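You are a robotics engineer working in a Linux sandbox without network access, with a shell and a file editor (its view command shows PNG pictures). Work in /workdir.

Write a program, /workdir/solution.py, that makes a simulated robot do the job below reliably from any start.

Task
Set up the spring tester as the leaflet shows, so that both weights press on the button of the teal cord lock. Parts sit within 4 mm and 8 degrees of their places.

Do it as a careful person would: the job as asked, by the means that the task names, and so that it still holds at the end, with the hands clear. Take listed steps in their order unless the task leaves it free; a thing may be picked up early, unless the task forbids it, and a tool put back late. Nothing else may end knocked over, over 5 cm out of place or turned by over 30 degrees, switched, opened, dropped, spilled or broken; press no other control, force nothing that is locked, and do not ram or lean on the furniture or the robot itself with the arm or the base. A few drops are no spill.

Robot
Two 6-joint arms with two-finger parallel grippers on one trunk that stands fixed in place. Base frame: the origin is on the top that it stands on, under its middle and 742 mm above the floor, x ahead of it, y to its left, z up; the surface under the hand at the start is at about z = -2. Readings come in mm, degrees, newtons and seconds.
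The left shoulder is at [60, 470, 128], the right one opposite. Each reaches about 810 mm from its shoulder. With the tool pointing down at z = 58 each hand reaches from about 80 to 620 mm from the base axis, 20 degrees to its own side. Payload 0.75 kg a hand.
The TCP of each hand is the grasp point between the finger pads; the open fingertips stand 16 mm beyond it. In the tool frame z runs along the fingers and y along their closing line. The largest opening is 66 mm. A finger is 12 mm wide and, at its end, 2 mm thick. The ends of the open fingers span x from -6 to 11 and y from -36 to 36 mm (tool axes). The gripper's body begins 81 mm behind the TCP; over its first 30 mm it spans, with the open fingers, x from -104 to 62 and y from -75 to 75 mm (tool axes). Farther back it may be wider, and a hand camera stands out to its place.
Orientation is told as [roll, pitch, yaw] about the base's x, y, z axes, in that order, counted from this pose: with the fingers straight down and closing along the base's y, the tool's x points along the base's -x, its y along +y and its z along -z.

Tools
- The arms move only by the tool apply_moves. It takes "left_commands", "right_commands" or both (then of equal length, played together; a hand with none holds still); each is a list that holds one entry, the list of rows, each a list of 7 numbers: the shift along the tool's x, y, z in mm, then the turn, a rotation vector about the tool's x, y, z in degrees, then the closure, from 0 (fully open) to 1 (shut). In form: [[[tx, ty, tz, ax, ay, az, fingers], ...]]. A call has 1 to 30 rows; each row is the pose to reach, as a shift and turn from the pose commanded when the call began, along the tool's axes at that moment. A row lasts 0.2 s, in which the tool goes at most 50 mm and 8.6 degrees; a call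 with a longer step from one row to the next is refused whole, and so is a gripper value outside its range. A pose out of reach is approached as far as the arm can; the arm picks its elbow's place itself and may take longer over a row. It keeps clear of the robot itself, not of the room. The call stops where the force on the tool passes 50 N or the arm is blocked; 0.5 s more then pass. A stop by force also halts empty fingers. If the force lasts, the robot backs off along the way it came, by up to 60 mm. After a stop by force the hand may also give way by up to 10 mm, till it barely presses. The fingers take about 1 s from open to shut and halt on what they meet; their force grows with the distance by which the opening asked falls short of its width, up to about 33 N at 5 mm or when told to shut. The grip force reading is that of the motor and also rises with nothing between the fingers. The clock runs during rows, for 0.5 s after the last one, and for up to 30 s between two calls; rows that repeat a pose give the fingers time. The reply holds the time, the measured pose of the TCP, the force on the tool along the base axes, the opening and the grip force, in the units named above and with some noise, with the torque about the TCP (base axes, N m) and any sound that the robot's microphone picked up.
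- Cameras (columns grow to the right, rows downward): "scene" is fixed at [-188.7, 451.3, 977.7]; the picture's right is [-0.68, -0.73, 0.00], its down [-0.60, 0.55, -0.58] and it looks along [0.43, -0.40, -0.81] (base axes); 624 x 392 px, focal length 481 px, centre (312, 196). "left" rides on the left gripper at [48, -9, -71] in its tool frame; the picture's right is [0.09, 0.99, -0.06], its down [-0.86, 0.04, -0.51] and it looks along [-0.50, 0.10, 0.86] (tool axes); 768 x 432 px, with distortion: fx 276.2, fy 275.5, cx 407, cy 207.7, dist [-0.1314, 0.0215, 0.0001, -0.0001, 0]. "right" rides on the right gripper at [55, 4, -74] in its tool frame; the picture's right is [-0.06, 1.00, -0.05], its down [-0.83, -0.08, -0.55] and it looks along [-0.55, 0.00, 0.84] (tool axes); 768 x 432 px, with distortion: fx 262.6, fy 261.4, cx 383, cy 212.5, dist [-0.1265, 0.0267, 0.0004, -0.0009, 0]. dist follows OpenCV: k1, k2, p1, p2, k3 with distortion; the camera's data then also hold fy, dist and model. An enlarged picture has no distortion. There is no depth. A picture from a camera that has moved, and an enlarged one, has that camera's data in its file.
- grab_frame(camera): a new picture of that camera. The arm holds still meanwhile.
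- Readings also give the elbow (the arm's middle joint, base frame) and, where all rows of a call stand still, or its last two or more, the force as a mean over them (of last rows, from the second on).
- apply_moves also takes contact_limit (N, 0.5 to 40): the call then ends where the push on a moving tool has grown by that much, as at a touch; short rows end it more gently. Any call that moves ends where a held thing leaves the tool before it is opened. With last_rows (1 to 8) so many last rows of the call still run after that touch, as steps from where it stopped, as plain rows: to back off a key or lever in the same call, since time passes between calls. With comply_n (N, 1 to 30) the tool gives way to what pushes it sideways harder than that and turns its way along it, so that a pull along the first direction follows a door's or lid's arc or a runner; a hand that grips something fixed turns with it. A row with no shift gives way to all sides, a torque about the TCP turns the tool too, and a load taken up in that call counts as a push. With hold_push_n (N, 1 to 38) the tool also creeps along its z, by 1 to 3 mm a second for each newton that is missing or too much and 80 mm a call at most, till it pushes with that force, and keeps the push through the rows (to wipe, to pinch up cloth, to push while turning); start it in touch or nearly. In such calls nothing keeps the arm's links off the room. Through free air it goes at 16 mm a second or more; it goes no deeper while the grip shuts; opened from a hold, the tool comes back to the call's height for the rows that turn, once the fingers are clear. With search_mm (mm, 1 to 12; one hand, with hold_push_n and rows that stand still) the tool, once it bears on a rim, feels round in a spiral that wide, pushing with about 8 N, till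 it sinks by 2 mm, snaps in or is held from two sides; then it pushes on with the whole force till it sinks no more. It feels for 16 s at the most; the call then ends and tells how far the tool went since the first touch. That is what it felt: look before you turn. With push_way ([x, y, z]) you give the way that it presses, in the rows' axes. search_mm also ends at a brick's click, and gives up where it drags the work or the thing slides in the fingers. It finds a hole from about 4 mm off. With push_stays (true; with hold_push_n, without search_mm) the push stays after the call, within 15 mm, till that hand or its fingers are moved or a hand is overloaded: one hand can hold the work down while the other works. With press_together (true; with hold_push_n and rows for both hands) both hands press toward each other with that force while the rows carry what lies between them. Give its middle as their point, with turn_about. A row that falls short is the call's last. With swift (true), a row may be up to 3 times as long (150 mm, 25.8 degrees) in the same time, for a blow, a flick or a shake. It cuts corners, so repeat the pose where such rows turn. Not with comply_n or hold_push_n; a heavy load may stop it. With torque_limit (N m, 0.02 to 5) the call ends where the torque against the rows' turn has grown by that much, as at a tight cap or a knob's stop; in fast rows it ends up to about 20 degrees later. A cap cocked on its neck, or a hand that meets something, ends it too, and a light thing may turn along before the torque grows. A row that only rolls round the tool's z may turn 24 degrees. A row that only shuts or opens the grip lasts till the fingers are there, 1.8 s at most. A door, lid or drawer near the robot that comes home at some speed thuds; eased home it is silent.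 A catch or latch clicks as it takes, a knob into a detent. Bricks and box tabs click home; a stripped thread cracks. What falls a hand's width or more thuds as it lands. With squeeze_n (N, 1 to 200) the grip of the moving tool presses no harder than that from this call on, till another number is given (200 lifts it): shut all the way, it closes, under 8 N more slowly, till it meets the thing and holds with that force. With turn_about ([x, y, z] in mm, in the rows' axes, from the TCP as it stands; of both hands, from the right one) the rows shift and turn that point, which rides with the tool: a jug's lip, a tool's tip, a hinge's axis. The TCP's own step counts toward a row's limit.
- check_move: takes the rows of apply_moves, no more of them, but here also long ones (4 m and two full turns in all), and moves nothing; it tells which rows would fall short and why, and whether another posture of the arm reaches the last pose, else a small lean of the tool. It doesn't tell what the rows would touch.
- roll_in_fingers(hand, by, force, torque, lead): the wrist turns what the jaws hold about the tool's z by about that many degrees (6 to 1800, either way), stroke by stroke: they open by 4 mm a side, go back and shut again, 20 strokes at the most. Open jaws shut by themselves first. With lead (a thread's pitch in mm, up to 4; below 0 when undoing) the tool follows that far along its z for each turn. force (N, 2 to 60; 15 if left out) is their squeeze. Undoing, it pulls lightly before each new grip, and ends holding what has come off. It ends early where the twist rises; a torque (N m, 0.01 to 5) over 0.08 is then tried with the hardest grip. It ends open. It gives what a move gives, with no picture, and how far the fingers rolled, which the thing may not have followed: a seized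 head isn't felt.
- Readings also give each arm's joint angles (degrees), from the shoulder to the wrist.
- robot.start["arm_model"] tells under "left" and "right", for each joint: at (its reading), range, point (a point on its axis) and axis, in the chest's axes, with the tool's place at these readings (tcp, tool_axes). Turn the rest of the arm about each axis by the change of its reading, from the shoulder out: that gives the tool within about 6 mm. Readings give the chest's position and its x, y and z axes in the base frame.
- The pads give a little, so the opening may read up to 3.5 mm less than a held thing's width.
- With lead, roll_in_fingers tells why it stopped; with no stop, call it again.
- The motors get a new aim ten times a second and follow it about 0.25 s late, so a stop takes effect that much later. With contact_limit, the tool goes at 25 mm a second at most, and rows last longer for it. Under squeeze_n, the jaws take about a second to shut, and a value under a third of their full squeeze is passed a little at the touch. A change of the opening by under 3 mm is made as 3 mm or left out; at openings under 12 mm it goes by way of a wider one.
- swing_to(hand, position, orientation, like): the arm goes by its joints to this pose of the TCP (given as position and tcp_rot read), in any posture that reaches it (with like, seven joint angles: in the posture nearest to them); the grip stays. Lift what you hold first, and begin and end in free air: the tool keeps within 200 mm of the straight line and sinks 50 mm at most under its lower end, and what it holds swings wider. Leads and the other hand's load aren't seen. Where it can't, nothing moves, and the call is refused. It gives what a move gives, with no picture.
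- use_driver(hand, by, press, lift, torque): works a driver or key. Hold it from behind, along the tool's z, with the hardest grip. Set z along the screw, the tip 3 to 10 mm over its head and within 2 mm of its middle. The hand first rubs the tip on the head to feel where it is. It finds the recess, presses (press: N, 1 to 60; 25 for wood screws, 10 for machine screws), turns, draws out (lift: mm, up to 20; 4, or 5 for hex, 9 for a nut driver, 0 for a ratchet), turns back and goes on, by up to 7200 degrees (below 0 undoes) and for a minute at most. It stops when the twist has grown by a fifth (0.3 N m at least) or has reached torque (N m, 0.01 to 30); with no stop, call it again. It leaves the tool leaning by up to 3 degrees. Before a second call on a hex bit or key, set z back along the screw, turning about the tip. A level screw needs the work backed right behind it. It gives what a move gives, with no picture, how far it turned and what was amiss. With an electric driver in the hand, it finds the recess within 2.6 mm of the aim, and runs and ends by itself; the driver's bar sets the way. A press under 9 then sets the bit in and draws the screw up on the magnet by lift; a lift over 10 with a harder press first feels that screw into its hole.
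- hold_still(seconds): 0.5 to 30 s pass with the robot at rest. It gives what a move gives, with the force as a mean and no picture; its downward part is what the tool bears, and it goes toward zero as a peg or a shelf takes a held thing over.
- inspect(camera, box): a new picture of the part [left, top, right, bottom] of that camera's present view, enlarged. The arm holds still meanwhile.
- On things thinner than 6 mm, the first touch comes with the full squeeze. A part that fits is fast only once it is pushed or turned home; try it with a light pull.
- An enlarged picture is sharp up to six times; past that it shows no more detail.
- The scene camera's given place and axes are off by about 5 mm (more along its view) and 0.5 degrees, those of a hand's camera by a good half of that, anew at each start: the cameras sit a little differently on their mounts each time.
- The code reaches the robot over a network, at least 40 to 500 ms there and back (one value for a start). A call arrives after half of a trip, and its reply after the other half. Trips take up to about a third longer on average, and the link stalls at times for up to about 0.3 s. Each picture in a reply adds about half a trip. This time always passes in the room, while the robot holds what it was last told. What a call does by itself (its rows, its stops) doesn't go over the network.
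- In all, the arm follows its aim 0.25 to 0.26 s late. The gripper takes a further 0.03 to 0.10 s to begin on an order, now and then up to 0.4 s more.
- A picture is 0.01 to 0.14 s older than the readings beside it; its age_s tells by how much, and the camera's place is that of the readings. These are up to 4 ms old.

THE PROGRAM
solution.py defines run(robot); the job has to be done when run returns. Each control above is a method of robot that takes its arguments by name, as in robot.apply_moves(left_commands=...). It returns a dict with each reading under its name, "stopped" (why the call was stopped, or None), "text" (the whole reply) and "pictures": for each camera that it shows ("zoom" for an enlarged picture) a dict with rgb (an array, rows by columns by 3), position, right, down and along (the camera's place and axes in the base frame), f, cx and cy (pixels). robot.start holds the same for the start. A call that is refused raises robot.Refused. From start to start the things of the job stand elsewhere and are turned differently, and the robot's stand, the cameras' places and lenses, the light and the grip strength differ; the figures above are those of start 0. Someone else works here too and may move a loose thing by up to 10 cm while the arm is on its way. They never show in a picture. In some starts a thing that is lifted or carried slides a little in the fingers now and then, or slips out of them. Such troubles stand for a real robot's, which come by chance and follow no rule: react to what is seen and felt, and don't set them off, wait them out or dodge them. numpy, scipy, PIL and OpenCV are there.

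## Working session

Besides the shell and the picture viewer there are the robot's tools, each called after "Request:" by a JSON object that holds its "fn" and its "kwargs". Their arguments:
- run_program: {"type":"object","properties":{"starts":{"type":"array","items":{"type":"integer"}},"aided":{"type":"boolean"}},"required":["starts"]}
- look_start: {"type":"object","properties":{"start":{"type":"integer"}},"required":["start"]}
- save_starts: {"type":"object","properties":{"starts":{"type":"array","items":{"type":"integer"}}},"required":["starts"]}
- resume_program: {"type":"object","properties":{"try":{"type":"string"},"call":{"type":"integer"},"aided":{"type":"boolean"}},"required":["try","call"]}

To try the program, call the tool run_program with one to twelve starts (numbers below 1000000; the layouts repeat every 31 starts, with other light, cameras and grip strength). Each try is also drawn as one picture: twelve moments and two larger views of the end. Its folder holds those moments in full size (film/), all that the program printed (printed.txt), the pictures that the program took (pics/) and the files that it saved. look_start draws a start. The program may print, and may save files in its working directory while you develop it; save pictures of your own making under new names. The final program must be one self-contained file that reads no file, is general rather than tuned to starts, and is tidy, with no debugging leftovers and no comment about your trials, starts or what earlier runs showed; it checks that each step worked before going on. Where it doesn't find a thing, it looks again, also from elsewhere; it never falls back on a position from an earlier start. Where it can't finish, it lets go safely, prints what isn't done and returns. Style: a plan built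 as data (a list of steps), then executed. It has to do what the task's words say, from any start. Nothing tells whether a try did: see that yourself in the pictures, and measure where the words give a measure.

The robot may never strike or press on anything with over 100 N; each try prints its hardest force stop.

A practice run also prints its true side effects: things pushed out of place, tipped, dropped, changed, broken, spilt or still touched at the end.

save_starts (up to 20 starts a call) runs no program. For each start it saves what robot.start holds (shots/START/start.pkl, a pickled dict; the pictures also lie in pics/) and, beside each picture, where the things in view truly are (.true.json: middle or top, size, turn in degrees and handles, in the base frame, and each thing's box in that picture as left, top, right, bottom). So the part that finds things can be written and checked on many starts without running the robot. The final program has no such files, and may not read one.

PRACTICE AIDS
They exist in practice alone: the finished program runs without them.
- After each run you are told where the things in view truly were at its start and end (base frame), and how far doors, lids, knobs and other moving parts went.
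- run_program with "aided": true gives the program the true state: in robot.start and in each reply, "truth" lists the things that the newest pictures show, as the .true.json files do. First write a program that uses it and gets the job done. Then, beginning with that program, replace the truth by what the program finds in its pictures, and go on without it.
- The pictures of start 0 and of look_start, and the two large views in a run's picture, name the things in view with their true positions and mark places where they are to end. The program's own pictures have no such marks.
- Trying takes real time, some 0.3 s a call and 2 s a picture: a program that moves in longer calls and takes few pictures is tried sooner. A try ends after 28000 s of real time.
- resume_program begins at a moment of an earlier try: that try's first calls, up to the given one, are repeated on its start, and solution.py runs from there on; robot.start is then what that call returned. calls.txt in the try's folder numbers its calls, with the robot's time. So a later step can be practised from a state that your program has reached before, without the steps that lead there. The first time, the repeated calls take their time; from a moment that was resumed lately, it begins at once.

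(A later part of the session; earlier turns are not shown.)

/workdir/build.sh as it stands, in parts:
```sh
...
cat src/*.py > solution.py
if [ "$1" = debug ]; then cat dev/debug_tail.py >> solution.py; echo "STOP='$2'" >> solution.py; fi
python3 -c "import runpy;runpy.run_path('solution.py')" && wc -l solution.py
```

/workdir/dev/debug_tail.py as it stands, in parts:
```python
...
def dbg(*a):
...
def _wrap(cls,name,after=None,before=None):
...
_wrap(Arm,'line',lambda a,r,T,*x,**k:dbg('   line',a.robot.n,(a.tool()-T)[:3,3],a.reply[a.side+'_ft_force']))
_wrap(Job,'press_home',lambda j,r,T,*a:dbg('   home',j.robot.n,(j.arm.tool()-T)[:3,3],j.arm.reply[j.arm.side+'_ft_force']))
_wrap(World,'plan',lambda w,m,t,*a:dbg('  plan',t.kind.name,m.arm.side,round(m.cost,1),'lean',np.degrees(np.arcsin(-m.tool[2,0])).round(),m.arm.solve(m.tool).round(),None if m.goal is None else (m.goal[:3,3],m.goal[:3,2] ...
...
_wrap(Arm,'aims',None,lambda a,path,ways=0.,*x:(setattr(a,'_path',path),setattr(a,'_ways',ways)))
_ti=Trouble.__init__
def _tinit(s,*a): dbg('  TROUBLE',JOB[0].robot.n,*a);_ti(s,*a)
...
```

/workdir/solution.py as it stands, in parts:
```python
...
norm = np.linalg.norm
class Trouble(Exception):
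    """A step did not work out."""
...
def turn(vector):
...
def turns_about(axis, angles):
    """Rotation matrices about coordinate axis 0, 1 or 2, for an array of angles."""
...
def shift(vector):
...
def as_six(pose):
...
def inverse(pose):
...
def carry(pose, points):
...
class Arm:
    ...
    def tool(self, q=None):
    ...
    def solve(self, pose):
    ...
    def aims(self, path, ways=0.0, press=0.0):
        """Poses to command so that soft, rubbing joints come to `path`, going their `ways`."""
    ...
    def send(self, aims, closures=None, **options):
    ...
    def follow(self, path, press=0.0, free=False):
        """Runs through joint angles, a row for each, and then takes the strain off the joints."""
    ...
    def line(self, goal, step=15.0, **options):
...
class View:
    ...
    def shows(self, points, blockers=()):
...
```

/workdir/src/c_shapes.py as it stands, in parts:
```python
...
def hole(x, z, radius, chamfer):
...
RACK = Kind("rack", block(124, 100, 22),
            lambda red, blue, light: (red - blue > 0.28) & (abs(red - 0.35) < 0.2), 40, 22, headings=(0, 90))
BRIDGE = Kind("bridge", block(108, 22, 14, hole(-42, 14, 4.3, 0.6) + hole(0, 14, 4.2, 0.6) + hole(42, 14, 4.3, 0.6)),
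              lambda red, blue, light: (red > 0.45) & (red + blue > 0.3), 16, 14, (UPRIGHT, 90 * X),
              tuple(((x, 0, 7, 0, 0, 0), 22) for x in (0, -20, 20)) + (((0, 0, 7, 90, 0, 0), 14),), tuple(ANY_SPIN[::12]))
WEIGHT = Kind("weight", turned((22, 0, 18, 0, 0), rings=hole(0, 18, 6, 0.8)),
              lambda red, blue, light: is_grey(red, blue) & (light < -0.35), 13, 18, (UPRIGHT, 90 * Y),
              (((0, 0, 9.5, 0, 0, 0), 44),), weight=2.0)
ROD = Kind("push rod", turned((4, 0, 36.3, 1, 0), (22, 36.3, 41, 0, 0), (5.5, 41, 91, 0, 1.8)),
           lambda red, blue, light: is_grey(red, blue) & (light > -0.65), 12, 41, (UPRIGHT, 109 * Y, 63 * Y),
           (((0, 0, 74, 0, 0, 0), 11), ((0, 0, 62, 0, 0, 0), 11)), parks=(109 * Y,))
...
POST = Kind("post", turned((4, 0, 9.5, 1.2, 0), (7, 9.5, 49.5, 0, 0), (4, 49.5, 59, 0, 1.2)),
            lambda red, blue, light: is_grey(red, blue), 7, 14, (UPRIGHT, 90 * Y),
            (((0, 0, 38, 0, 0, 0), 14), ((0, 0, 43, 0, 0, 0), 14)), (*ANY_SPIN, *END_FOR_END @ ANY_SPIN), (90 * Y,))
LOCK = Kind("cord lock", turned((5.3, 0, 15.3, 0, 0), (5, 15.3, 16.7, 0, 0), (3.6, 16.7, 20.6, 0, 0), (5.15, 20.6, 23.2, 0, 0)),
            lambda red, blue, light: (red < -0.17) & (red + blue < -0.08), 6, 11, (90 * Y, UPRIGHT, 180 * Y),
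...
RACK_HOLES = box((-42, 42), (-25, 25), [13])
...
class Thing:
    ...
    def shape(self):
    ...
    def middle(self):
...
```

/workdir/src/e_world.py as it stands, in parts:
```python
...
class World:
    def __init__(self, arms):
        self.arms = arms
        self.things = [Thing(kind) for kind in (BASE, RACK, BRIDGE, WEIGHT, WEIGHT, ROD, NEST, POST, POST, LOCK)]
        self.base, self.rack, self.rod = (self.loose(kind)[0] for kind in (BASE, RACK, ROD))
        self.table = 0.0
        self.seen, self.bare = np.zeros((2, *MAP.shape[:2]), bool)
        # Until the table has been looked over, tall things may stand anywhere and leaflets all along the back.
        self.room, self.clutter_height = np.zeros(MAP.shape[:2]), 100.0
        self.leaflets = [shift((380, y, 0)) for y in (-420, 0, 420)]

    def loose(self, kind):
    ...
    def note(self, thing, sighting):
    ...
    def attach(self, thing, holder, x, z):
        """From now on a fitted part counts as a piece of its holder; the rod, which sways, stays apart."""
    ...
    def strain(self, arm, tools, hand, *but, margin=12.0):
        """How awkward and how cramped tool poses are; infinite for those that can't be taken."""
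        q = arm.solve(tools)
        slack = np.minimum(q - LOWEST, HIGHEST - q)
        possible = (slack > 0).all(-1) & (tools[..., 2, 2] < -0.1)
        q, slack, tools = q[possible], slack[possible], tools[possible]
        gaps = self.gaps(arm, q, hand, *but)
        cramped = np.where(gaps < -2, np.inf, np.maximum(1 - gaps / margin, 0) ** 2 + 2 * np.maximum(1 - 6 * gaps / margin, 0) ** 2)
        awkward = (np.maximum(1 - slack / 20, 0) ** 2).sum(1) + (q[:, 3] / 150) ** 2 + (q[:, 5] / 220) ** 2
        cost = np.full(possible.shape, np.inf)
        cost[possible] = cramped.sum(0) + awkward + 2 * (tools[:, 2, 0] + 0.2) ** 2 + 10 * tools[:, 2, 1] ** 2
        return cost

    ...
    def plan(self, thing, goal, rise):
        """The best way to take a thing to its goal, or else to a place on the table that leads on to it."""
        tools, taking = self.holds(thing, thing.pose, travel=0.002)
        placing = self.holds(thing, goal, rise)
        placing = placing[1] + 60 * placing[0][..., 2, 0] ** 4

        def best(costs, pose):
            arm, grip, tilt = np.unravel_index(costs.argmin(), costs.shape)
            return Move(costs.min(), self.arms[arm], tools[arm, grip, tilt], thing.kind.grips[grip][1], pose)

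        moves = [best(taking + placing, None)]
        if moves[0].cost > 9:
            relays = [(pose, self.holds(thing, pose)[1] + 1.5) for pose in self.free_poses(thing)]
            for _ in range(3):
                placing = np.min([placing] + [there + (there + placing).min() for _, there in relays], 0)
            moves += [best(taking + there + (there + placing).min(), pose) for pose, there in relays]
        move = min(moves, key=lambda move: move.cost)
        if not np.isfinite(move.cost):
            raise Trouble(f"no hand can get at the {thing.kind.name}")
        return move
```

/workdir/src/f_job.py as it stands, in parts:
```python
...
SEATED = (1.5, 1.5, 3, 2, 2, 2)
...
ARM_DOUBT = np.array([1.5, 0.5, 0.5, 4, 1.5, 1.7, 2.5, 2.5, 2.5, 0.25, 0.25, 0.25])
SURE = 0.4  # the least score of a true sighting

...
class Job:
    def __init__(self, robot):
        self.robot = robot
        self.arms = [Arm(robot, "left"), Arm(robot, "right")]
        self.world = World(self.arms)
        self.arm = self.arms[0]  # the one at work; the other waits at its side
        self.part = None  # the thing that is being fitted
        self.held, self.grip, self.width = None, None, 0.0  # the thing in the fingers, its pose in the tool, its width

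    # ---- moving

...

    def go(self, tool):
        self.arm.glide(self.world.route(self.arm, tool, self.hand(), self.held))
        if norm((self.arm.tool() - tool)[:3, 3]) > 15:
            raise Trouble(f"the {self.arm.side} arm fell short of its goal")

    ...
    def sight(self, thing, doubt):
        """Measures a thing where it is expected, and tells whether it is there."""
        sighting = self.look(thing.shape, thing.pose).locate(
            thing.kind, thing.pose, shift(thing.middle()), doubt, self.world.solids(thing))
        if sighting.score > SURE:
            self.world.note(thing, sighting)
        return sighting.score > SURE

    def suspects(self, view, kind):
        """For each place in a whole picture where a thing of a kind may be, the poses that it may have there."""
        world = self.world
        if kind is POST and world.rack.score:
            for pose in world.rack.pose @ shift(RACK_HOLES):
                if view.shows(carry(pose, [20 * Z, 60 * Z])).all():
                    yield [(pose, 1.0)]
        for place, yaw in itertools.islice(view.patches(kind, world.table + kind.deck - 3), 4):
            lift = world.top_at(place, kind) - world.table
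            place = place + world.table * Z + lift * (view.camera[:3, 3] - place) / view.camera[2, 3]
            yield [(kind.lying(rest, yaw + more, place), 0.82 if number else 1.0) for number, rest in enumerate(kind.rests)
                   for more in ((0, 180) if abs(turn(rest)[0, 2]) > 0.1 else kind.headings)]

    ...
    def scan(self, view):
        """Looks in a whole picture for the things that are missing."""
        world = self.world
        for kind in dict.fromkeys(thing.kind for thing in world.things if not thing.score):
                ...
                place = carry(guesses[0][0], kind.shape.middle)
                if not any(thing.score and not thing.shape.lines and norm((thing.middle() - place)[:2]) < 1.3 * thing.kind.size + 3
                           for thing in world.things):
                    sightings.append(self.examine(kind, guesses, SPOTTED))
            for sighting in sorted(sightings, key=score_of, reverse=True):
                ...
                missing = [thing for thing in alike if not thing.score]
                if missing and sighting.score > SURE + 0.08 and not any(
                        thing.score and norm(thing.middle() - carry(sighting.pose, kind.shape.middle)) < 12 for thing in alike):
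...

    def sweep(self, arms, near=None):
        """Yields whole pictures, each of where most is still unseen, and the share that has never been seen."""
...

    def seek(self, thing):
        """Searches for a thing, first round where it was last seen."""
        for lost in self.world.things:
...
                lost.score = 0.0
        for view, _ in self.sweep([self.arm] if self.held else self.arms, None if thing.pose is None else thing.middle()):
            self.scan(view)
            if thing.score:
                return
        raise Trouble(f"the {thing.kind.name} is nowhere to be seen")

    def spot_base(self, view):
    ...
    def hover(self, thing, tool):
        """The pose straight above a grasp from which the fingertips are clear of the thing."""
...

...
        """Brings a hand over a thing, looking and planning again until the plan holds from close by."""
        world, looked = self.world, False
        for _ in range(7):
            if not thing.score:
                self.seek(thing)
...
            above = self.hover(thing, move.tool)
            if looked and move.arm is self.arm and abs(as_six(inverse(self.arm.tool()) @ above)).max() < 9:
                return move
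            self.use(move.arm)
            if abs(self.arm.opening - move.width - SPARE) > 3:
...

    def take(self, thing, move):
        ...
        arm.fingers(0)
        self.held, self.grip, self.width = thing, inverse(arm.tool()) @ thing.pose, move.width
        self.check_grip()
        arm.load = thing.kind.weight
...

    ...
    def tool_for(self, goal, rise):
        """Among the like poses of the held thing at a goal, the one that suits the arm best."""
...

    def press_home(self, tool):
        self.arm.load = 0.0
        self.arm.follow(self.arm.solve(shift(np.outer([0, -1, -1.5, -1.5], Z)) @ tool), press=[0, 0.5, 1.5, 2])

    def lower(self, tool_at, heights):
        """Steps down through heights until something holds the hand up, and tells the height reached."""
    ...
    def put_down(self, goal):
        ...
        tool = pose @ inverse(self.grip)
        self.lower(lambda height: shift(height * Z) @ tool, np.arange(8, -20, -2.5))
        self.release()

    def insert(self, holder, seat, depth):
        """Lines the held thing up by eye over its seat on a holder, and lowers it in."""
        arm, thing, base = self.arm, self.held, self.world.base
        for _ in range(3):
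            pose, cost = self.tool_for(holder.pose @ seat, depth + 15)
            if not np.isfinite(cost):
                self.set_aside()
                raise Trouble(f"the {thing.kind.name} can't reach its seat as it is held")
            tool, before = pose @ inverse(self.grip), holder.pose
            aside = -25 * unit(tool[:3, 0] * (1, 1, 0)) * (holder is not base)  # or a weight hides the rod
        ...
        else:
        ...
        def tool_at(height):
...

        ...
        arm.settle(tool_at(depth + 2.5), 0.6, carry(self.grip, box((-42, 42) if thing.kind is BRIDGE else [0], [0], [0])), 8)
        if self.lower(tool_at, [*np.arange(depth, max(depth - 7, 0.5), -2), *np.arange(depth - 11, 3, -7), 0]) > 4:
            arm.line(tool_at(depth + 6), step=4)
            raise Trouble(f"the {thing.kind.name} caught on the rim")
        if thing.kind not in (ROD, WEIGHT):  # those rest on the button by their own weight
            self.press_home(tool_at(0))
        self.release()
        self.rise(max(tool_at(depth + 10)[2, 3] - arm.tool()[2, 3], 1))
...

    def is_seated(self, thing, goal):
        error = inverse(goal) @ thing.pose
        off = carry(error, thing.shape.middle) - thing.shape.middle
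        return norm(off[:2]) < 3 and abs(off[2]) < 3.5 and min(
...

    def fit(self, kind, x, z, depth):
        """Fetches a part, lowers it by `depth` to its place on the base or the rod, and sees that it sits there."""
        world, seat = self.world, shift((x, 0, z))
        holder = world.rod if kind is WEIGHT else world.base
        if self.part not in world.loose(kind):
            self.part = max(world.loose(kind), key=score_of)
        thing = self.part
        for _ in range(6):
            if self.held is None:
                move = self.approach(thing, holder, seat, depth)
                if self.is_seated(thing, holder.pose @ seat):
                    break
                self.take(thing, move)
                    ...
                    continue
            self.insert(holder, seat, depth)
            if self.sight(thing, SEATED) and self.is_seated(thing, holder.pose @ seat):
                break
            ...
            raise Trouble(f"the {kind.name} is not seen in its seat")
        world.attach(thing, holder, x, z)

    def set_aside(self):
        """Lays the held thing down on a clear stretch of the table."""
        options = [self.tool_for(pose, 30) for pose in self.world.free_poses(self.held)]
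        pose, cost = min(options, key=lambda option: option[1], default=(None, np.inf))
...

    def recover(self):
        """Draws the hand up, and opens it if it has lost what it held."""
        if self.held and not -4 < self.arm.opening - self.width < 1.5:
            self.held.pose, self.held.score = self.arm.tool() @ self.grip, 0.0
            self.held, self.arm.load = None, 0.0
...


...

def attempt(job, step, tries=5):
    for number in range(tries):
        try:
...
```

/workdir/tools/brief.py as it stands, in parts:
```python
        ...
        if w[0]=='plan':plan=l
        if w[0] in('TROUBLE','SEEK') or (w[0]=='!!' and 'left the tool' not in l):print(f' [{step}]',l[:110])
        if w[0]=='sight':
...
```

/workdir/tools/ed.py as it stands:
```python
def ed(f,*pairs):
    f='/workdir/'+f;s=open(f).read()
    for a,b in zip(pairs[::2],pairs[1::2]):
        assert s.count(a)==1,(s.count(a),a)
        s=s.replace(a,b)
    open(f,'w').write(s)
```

View /workdir/v/a.png

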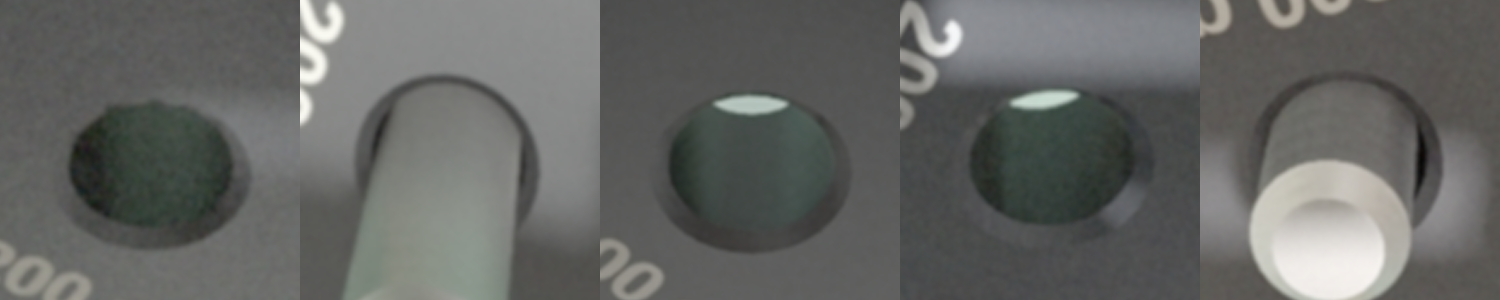

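```bash
cd /workdir && cat > /tmp/e.py <<'EOF'
exec(open('/workdir/tools/ed.py').read())
ed('src/c_shapes.py','hole(0, 18, 6, 0.8)','hole(0, 18, 6, 1.2)',
'hole(-42, 14, 4.3, 0.6) + hole(0, 14, 4.2, 0.6) + hole(42, 14, 4.3, 0.6)','hole(-42, 14, 4.3, 1) + hole(0, 14, 4.2, 1) + hole(42, 14, 4.3, 1)',
'(5, 15.3, 16.7, 0, 0), (3.6, 16.7, 20.6, 0, 0), (5.15, 20.6, 23.2, 0, 0)','(5, 15.3, 16.7, 0, 0), (3.7, 16.7, 20.7, 0, 0), (5.15, 20.7, 23.1, 0, 0)')
ed('src/e_world.py',
'''        self.table = 0.0
''','''        self.table = 0.0
        self.shunned = []  # arms and postures in which the present step has failed
''',
'''        cost = np.full(possible.shape, np.inf)
''','''        awkward += sum(2 * np.exp(-(norm(q - posture, axis=1) / 25) ** 2) for failed, posture in self.shunned if failed is arm)
        cost = np.full(possible.shape, np.inf)
''')
ed('src/f_job.py',
'SURE = 0.4  # the least score of a true sighting','CONFIRMED, RECOGNISED = 0.33, 0.48  # the least scores of a thing where it is expected, and elsewhere',
'''        if sighting.score > SURE:
            self.world.note(thing, sighting)
        return sighting.score > SURE
''','''        if sighting.score > CONFIRMED:
            self.world.note(thing, sighting)
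        return sighting.score > CONFIRMED
''','SURE + 0.08','RECOGNISED','''            if sighting.score > SURE:
                break
        if sighting.score < 0.75 * SURE:''','''            if sighting.score > RECOGNISED:
                break
        if sighting.score < CONFIRMED:''',
'''        self.part = None  # the thing that is being fitted
''','''        self.aimed = (self.arm, self.arm.q)  # where it was last sent
        self.kind, self.holder, self.seat, self.depth = None, None, None, 0.0  # the fitting at hand
''',
'''its pose in the tool, its width
''','''its pose in the tool, its width
        self.origin = None  # where it was picked up
''',
'''    def go(self, tool):
''','''    def go(self, tool):
        self.aimed = (self.arm, self.arm.solve(tool))
''',
'''        if kind is POST and world.rack.score:
            for pose in world.rack.pose @ shift(RACK_HOLES):
                if view.shows(carry(pose, [20 * Z, 60 * Z])).all():
                    yield [(pose, 1.0)]
''','''        seats = [self.goal()] if kind is self.kind else []
        if kind is POST and world.rack.score:
            seats += list(world.rack.pose @ shift(RACK_HOLES))
        for pose in seats:
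            if view.shows(carry(pose, np.outer((0.3, 1), kind.shape.height * Z))).all():
                yield [(pose, 1.0)]
''',
'''                if not any(thing.score and not thing.shape.lines and norm((thing.middle() - place)[:2]) < 1.3 * thing.kind.size + 3
                           for thing in world.things):
''','''                if not any(thing.score and not thing.shape.lines and thing.seat is None
                           and norm((thing.middle() - place)[:2]) < 1.3 * thing.kind.size + 3 for thing in world.things):
''',
'''    def seek(self, thing):
        """Searches for a thing, first round where it was last seen."""
        for lost in self.world.things:
            if lost is thing or (thing.kind is POST and lost.kind in (POST, RACK)):
                lost.score = 0.0
        for view, _ in self.sweep([self.arm] if self.held else self.arms, None if thing.pose is None else thing.middle()):
            self.scan(view)
            if thing.score:
                return
''','''    def seek(self, thing):
        """Searches for a thing and its like, first round where it was last seen."""
        alike = self.world.loose(thing.kind)
        for lost in alike + [self.world.rack] * (thing.kind is POST):
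            lost.score = 0.0
        views = self.sweep([self.arm] if self.held else self.arms, None if thing.pose is None else thing.middle())
        for number, (view, _) in enumerate(views):
            self.scan(view)
            if (all if number < 12 else any)(lost.score for lost in alike):
                return
''',
'''    def approach(self, thing, holder, seat, depth):
        """Brings a hand over a thing, looking and planning again until the plan holds from close by."""
        world, looked = self.world, False
        for _ in range(7):
            if not thing.score:
                self.seek(thing)
            move = world.plan(thing, holder.pose @ seat, depth + 15)
            above = self.hover(thing, move.tool)
            if looked and move.arm is self.arm and abs(as_six(inverse(self.arm.tool()) @ above)).max() < 9:
                return move
''','''    def goal(self):
        return self.holder.pose @ self.seat

    def choose(self):
        """The part to fetch and the way to take it. One that lies at the seat comes first."""
        parts = self.world.loose(self.kind)
        if not all(thing.score for thing in parts):
            self.seek(min(parts, key=score_of))
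        parts = [thing for thing in parts if norm((thing.middle() - self.goal()[:3, 3])[:2]) < 60] or parts
        thing, move = min(((thing, self.world.plan(thing, self.goal(), self.depth + 15)) for thing in parts),
                          key=lambda option: option[1].cost)
        if not np.isfinite(move.cost):
            raise Trouble(f"no hand can get at the {thing.kind.name}")
        return thing, move

    def approach(self):
        """Brings a hand over a part, looking and planning again until the plan holds from close by."""
        world, looked = self.world, False
        for _ in range(7):
            thing, move = self.choose()
            above = self.hover(thing, move.tool)
            if looked and move.arm is self.arm and abs(as_six(inverse(self.arm.tool()) @ above)).max() < 9:
                return thing, move
''',
'''        self.held, self.grip, self.width = thing, inverse(arm.tool()) @ thing.pose, move.width
''','''        self.held, self.grip, self.width, self.origin = thing, inverse(arm.tool()) @ thing.pose, move.width, thing.pose
''',
'''    def press_home(self, tool):
        self.arm.load = 0.0
        self.arm.follow(self.arm.solve(shift(np.outer([0, -1, -1.5, -1.5], Z)) @ tool), press=[0, 0.5, 1.5, 2])
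''','''    def wiggle(self, tool):
        """Circles round a pose under a light push, so that chamfers can draw the held thing in."""
        phase = np.linspace(0, 1, 22)
        circle = 1.5 * np.sin(np.pi * phase)[:, None] * turns_about(2, 900 * phase)[..., 0]
        self.arm.follow(self.arm.solve(shift(circle) @ tool), press=3.0)
''',
'np.arange(8, -20, -2.5)','np.arange(12, -20, -2.5)',
'''    def insert(self, holder, seat, depth):
        """Lines the held thing up by eye over its seat on a holder, and lowers it in."""
        arm, thing, base = self.arm, self.held, self.world.base
''','''    def insert(self):
        """Lines the held thing up by eye over its seat, and lowers it in."""
        arm, thing, base, holder, depth = self.arm, self.held, self.world.base, self.holder, self.depth
''','self.tool_for(holder.pose @ seat, depth + 15)','self.tool_for(self.goal(), depth + 15)',
'''        if self.lower(tool_at, [*np.arange(depth, max(depth - 7, 0.5), -2), *np.arange(depth - 11, 3, -7), 0]) > 4:
            arm.line(tool_at(depth + 6), step=4)
            raise Trouble(f"the {thing.kind.name} caught on the rim")
        if thing.kind not in (ROD, WEIGHT):  # those rest on the button by their own weight
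            self.press_home(tool_at(0))
''','''        heights = np.array([*np.arange(depth, max(depth - 7, 0.5), -2), *np.arange(depth - 11, 3, -7), -0.5])
        height = self.lower(tool_at, heights)
        for _ in range(2):
            if height > 1.8:
                self.wiggle(tool_at(height - 1))
                height = self.lower(tool_at, heights[heights < height - 2])
        if height > 3:
            arm.line(tool_at(depth + 6), step=4)
            raise Trouble(f"the {thing.kind.name} caught on the rim")
''',
'''    def is_seated(self, thing, goal):
        error = inverse(goal) @ thing.pose
''','''    def is_seated(self, thing):
        error = inverse(self.goal()) @ thing.pose
''',
'''        world, seat = self.world, shift((x, 0, z))
        holder = world.rod if kind is WEIGHT else world.base
        if self.part not in world.loose(kind):
            self.part = max(world.loose(kind), key=score_of)
        thing = self.part
        for _ in range(6):
            if self.held is None:
                move = self.approach(thing, holder, seat, depth)
                if self.is_seated(thing, holder.pose @ seat):
''','''        world, thing = self.world, self.held
        self.kind, self.holder, self.seat, self.depth = kind, world.rod if kind is WEIGHT else world.base, shift((x, 0, z)), depth
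        for _ in range(6):
            if self.held is None:
                thing, move = self.approach()
                if self.is_seated(thing):
''',
'''            self.insert(holder, seat, depth)
            if self.sight(thing, SEATED) and self.is_seated(thing, holder.pose @ seat):''','''            self.insert()
            if self.sight(thing, SEATED) and self.is_seated(thing):''',
'world.attach(thing, holder, x, z)','world.attach(thing, self.holder, x, z)',
'''        """Lays the held thing down on a clear stretch of the table."""
''','''        """Lays the held thing down on a clear stretch of the table, or else where it came from."""
''',
'''        if not np.isfinite(cost):
            raise Trouble(f"there is no room to lay the {self.held.kind.name} down")
        self.put_down(pose)
''','''        self.put_down(pose if np.isfinite(cost) else self.origin)
''',
'''        """Draws the hand up, and opens it if it has lost what it held."""
''','''        """Draws the hand up, and opens it if it has lost what it held."""
        self.world.shunned.append(self.aimed)
''',
'''def attempt(job, step, tries=5):
''','''def attempt(job, step, tries=7):
    job.world.shunned.clear()
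''')
ed('src/e_world.py','''        move = min(moves, key=lambda move: move.cost)
        if not np.isfinite(move.cost):
            raise Trouble(f"no hand can get at the {thing.kind.name}")
        return move
''','''        return min(moves, key=lambda move: move.cost)
''')
ed('dev/debug_tail.py',"_wrap(Job,'press_home',lambda j,r,T,*a:dbg('   home'","_wrap(Job,'wiggle',lambda j,r,T,*a:dbg('   wiggle'",
'''_ti=Trouble''','''FAULT=0;DROPPED={}
_go=Job.go
def _faulty_go(job,tool):
    if FAULT and job.held is not None and job.held not in DROPPED:
        rng=np.random.default_rng(int(abs(job.robot.start['left_position'][0])*10)+len(DROPPED)+100*FAULT);DROPPED[job.held]=1
        mode=rng.choice(['start','end','none'],p=[.4,.4,.2]);arm=job.arm
        if mode=='end':_go(job,tool)
        if mode!='none':
            d=turn(rng.uniform(0,360)*Z)[:,0]*rng.uniform(0,5)
            path=arm.solve(shift(np.outer(np.arange(1,5),d+1.5*Z))@arm.tool());dbg('  FAULT',job.held.kind.name,mode,d)
            try:arm.send(arm.aims(path),np.full(4,1-(job.width+7)/66))
            finally:arm.opening=0;arm.closure=1-(job.width+7)/66
            raise Trouble('injected drop')
    _go(job,tool)
Job.go=_faulty_go
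_ti=Trouble''')
s=open('/workdir/tools/brief.py').read().replace("('TROUBLE','SEEK')","('TROUBLE','SEEK','FAULT','wiggle') and 'injected' not in l");open('/workdir/tools/brief.py','w').write(s)
EOF
python3 /tmp/e.py && ./build.sh debug && echo "FAULT=1" >> solution.py
```

```text
1425 solution.py
```

Request:
{"fn": "run_program", "kwargs": {"starts": [8,9,10,11], "aided": true}}

```text
start 8: the program ran to its end; ended at 1861 s after 865 calls; force stops 0; side effects: none; picture: runs/015_start8/film.png
truly, at the start (base frame, mm): tester base middle [229.0, 55.0, 5.0], turned -141.0 degrees; brass nest middle [330.0, 150.0, 4.0], turned 39.0 degrees; cord lock middle [91.0, 258.0, 1.0], turned -89.0 degrees; tester post middle [153.0, 240.0, 38.0], turned 155.0 degrees; tester post middle [201.0, 254.0, 38.0], turned -140.0 degrees; guide bridge middle [321.0, -65.0, 3.0], turned 29.0 degrees; push rod middle [291.0, 257.0, 41.0], turned -158.0 degrees; ring weight middle [326.0, -165.0, 5.0], turned -127.0 degrees; large lock barrel middle [334.0, -328.0, 21.0], turned -18.0 degrees; leaflet middle [477.0, 259.0, 128.0], turned -71.0 degrees; leaflet middle [614.0, -492.0, 128.0], turned -98.0 degrees; barrel rack middle [300.0, -310.0, 5.0], turned -28.0 degrees; button rack middle [372.0, -708.0, 5.0], turned -79.0 degrees; tester rack middle [189.0, 207.0, 7.0], turned -73.0 degrees
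truly, at the end (base frame, mm): tester base middle [229.0, 55.0, 5.0], turned -141.0 degrees; brass nest middle [229.0, 56.0, 16.0], turned 95.0 degrees; cord lock middle [228.0, 59.0, 28.0], turned 110.0 degrees; tester post middle [196.0, 28.0, 34.0], turned 140.0 degrees; tester post middle [262.0, 81.0, 34.0], turned -171.0 degrees; guide bridge middle [229.0, 54.0, 61.0], turned -141.0 degrees; push rod middle [229.0, 55.0, 77.0], turned -39.0 degrees; ring weight middle [212.0, 125.0, 18.0], turned -106.0 degrees; ring weight middle [228.0, 55.0, 82.0], turned -54.0 degrees; large lock barrel middle [334.0, -328.0, 21.0], turned -18.0 degrees; large lock barrel middle [300.0, -310.0, 21.0], turned -63.0 degrees; leaflet middle [477.0, 259.0, 128.0], turned -71.0 degrees; large lock barrel middle [267.0, -292.0, 21.0], turned -3.0 degrees; barrel rack middle [300.0, -310.0, 5.0], turned -28.0 degrees; leaflet middle [614.0, -492.0, 128.0], turned -98.0 degrees; tester rack middle [189.0, 208.0, 7.0], turned -72.0 degrees
truly, parts that move: teal lock button slides from 0 (shut) to 4 (open) mm: -0 at the start, -0 to -0 on the way, -0 at the end
nest into the base's pocket: injected drop
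cord lock into the nest, button up: injected drop
first post into the base: injected drop
second post into the base: injected drop
bridge onto the posts: no hand can get at the bridge
bridge onto the posts: no hand can get at the bridge
bridge onto the posts: no hand can get at the bridge
bridge onto the posts: no hand can get at the bridge
bridge onto the posts: injected drop
push rod through the bridge: injected drop
first weight onto the rod: injected drop
first weight onto the rod: the weight caught on the rim
first weight onto the rod: the weight caught on the rim
first weight onto the rod: the weight caught on the rim
first weight onto the rod: the weight caught on the rim
second weight onto the rod: no hand can get at the weight
second weight onto the rod: no hand can get at the weight
second weight onto the rod: no hand can get at the weight
second weight onto the rod: no hand can get at the weight
second weight onto the rod: no hand can get at the weight
second weight onto the rod: no hand can get at the weight
second weight onto the rod: no hand can get at the weight
Not done: second weight onto the rod; take both hands away

start 9: the program ran to its end; ended at 1327 s after 911 calls; force stops 0; side effects: none; picture: runs/015_start9/film.png
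truly, at the start (base frame, mm): tester base middle [254.0, -49.0, 6.0], turned -156.0 degrees; brass nest middle [125.0, -118.0, 5.0], turned 117.0 degrees; cord lock middle [375.0, -88.0, 2.0], turned 43.0 degrees; tester post middle [174.0, 247.0, 39.0], turned 41.0 degrees; tester post middle [224.0, 246.0, 39.0], turned 47.0 degrees; guide bridge middle [401.0, -150.0, 4.0], turned -7.0 degrees; push rod middle [412.0, 27.0, 42.0], turned 161.0 degrees; ring weight middle [316.0, -242.0, 6.0], turned 9.0 degrees; ring weight middle [378.0, -322.0, 6.0], turned 82.0 degrees; leaflet middle [568.0, 66.0, 129.0], turned -90.0 degrees; teal lock button middle [367.0, -96.0, 2.0], slid to -0.0 (shut 0.0, open 4.0); tester rack middle [198.0, 205.0, 8.0], turned -92.0 degrees; large lock barrel middle [283.0, -479.0, 22.0], turned -83.0 degrees; large lock barrel middle [272.0, -515.0, 22.0], turned -143.0 degrees; barrel rack middle [272.0, -515.0, 6.0], turned -108.0 degrees; large lock barrel middle [260.0, -551.0, 22.0], turned -98.0 degrees
truly, at the end (base frame, mm): tester base middle [254.0, -49.0, 6.0], turned -156.0 degrees; brass nest middle [254.0, -49.0, 17.0], turned 100.0 degrees; cord lock middle [254.0, -49.0, 25.0], turned 55.0 degrees; tester post middle [179.0, 196.0, 26.0], turned 32.0 degrees; tester post middle [216.0, -66.0, 35.0], turned 60.0 degrees; guide bridge middle [262.0, -17.0, 26.0], turned -168.0 degrees; push rod middle [412.0, 27.0, 42.0], turned 161.0 degrees; ring weight middle [316.0, -242.0, 6.0], turned 9.0 degrees; ring weight middle [378.0, -322.0, 6.0], turned 82.0 degrees; large lock barrel middle [283.0, -479.0, 22.0], turned -83.0 degrees; large lock barrel middle [272.0, -515.0, 22.0], turned -143.0 degrees; large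 lock barrel middle [260.0, -551.0, 22.0], turned -98.0 degrees; barrel rack middle [272.0, -515.0, 6.0], turned -108.0 degrees; tester rack middle [198.0, 205.0, 8.0], turned -91.0 degrees
truly, parts that move: teal lock button slides from 0 (shut) to 4 (open) mm: -0 at the start, -0 to 0.2 on the way, -0 at the end
nest into the base's pocket: the right arm stopped: stopped in row 8 (right hand): the held thing left the tool; the commanded pose is now the measured one
nest into the base's pocket: injected drop
cord lock into the nest, button up: injected drop
cord lock into the nest, button up: the cord lock can't be made out in the fingers
first post into the base: injected drop
second post into the base: injected drop
bridge onto the posts: no hand can get at the bridge
bridge onto the posts: no hand can get at the bridge
bridge onto the posts: injected drop
bridge onto the posts: no hand can get at the bridge
bridge onto the posts: no hand can get at the bridge
bridge onto the posts: no hand can get at the bridge
bridge onto the posts: no hand can get at the bridge
Not done: bridge onto the posts; push rod through the bridge; first weight onto the rod; second weight onto the rod; take both hands away

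start 10: the program ran to its end; ended at 1374 s after 914 calls; force stops 0; side effects: none; picture: runs/015_start10/film.png
truly, at the start (base frame, mm): tester base middle [310.0, 131.0, 6.0], turned -113.0 degrees; brass nest middle [129.0, 80.0, 5.0], turned -144.0 degrees; cord lock middle [411.0, 33.0, 2.0], turned 45.0 degrees; tester post middle [175.0, 297.0, 39.0], turned 25.0 degrees; tester post middle [210.0, 334.0, 39.0], turned 78.0 degrees; guide bridge middle [309.0, -41.0, 4.0], turned 76.0 degrees; push rod middle [233.0, -72.0, 42.0], turned -47.0 degrees; ring weight middle [403.0, -110.0, 6.0], turned -79.0 degrees; ring weight middle [47.0, -108.0, 6.0], turned 32.0 degrees; teal lock button middle [403.0, 25.0, 2.0], slid to -0.0 (shut 0.0, open 4.0); tester rack middle [223.0, 287.0, 8.0], turned -43.0 degrees; leaflet middle [589.0, 133.0, 129.0], turned -93.0 degrees; large lock barrel middle [175.0, -377.0, 22.0], turned -9.0 degrees
truly, at the end (base frame, mm): tester base middle [310.0, 131.0, 6.0], turned -113.0 degrees; brass nest middle [310.0, 131.0, 17.0], turned -97.0 degrees; cord lock middle [310.0, 131.0, 24.0], turned 140.0 degrees; tester post middle [296.0, 91.0, 35.0], turned 137.0 degrees; tester post middle [328.0, 169.0, 35.0], turned 73.0 degrees; guide bridge middle [316.0, 129.0, 64.0], turned -112.0 degrees; push rod middle [322.0, 126.0, 82.0], turned -36.0 degrees; ring weight middle [215.0, 2.0, 6.0], turned 117.0 degrees; ring weight middle [324.0, 125.0, 86.0], turned 101.0 degrees; large lock barrel middle [238.0, -419.0, 22.0], turned -24.0 degrees; large lock barrel middle [206.0, -398.0, 22.0], turned -69.0 degrees; large lock barrel middle [175.0, -377.0, 22.0], turned -9.0 degrees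; barrel rack middle [206.0, -398.0, 6.0], turned -34.0 degrees; leaflet middle [505.0, -569.0, 129.0], turned -45.0 degrees; tester rack middle [223.0, 286.0, 8.0], turned -44.0 degrees; teal lock button middle [310.0, 131.0, 36.0], slid to 0.1 (shut 0.0, open 4.0)
truly, parts that move: teal lock button slides from 0 (shut) to 4 (open) mm: -0 at the start, -0 to 2 on the way, 0.1 at the end
nest into the base's pocket: injected drop
cord lock into the nest, button up: injected drop
first post into the base: injected drop
bridge onto the posts: injected drop
push rod through the bridge: injected drop
first weight onto the rod: injected drop
second weight onto the rod: injected drop
second weight onto the rod: the push rod is not where it is seen from afar
second weight onto the rod: the push rod is not where it is seen from afar
second weight onto the rod: the push rod is not where it is seen from afar
second weight onto the rod: the push rod is not where it is seen from afar
second weight onto the rod: the push rod is not where it is seen from afar
second weight onto the rod: the push rod is not where it is seen from afar
Not done: second weight onto the rod; take both hands away

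start 11: the program ran to its end; ended at 1503 s after 897 calls; force stops 0; side effects: none; picture: runs/015_start11/film.png
truly, at the start (base frame, mm): tester base middle [261.0, -78.0, 7.0], turned 70.0 degrees; brass nest middle [124.0, -80.0, 6.0], turned -99.0 degrees; cord lock middle [319.0, -101.0, 4.0], turned -170.0 degrees; tester post middle [321.0, 200.0, 40.0], turned -147.0 degrees; tester post middle [370.0, 192.0, 40.0], turned 98.0 degrees; guide bridge middle [279.0, -243.0, 5.0], turned -159.0 degrees; push rod middle [212.0, 175.0, 44.0], turned -166.0 degrees; ring weight middle [62.0, -263.0, 8.0], turned -146.0 degrees; ring weight middle [168.0, -219.0, 8.0], turned 101.0 degrees; tester rack middle [338.0, 155.0, 9.0], turned -100.0 degrees; teal lock button middle [330.0, -99.0, 4.0], slid to -0.0 (shut 0.0, open 4.0); leaflet middle [560.0, -102.0, 131.0], turned -98.0 degrees; large lock barrel middle [259.0, -438.0, 24.0], turned -73.0 degrees; large lock barrel middle [254.0, -476.0, 24.0], turned -133.0 degrees; barrel rack middle [254.0, -476.0, 7.0], turned -98.0 degrees; large lock barrel middle [249.0, -513.0, 24.0], turned -88.0 degrees
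truly, at the end (base frame, mm): 
truly, parts that move: teal lock button slides from 0 (shut) to 4 (open) mm: -0 at the start, -0 to 2.3 on the way, -0 at the end
nest into the base's pocket: injected drop
first post into the base: injected drop
bridge onto the posts: injected drop
push rod through the bridge: injected drop
first weight onto the rod: injected drop
second weight onto the rod: injected drop
second weight onto the rod: the push rod is not where it is seen from afar
second weight onto the rod: the push rod is not where it is seen from afar
second weight onto the rod: the push rod is not where it is seen from afar
second weight onto the rod: the push rod is not where it is seen from afar
second weight onto the rod: the weight caught on the rim
second weight onto the rod: the push rod is not where it is seen from afar
Not done: second weight onto the rod; take both hands away
```

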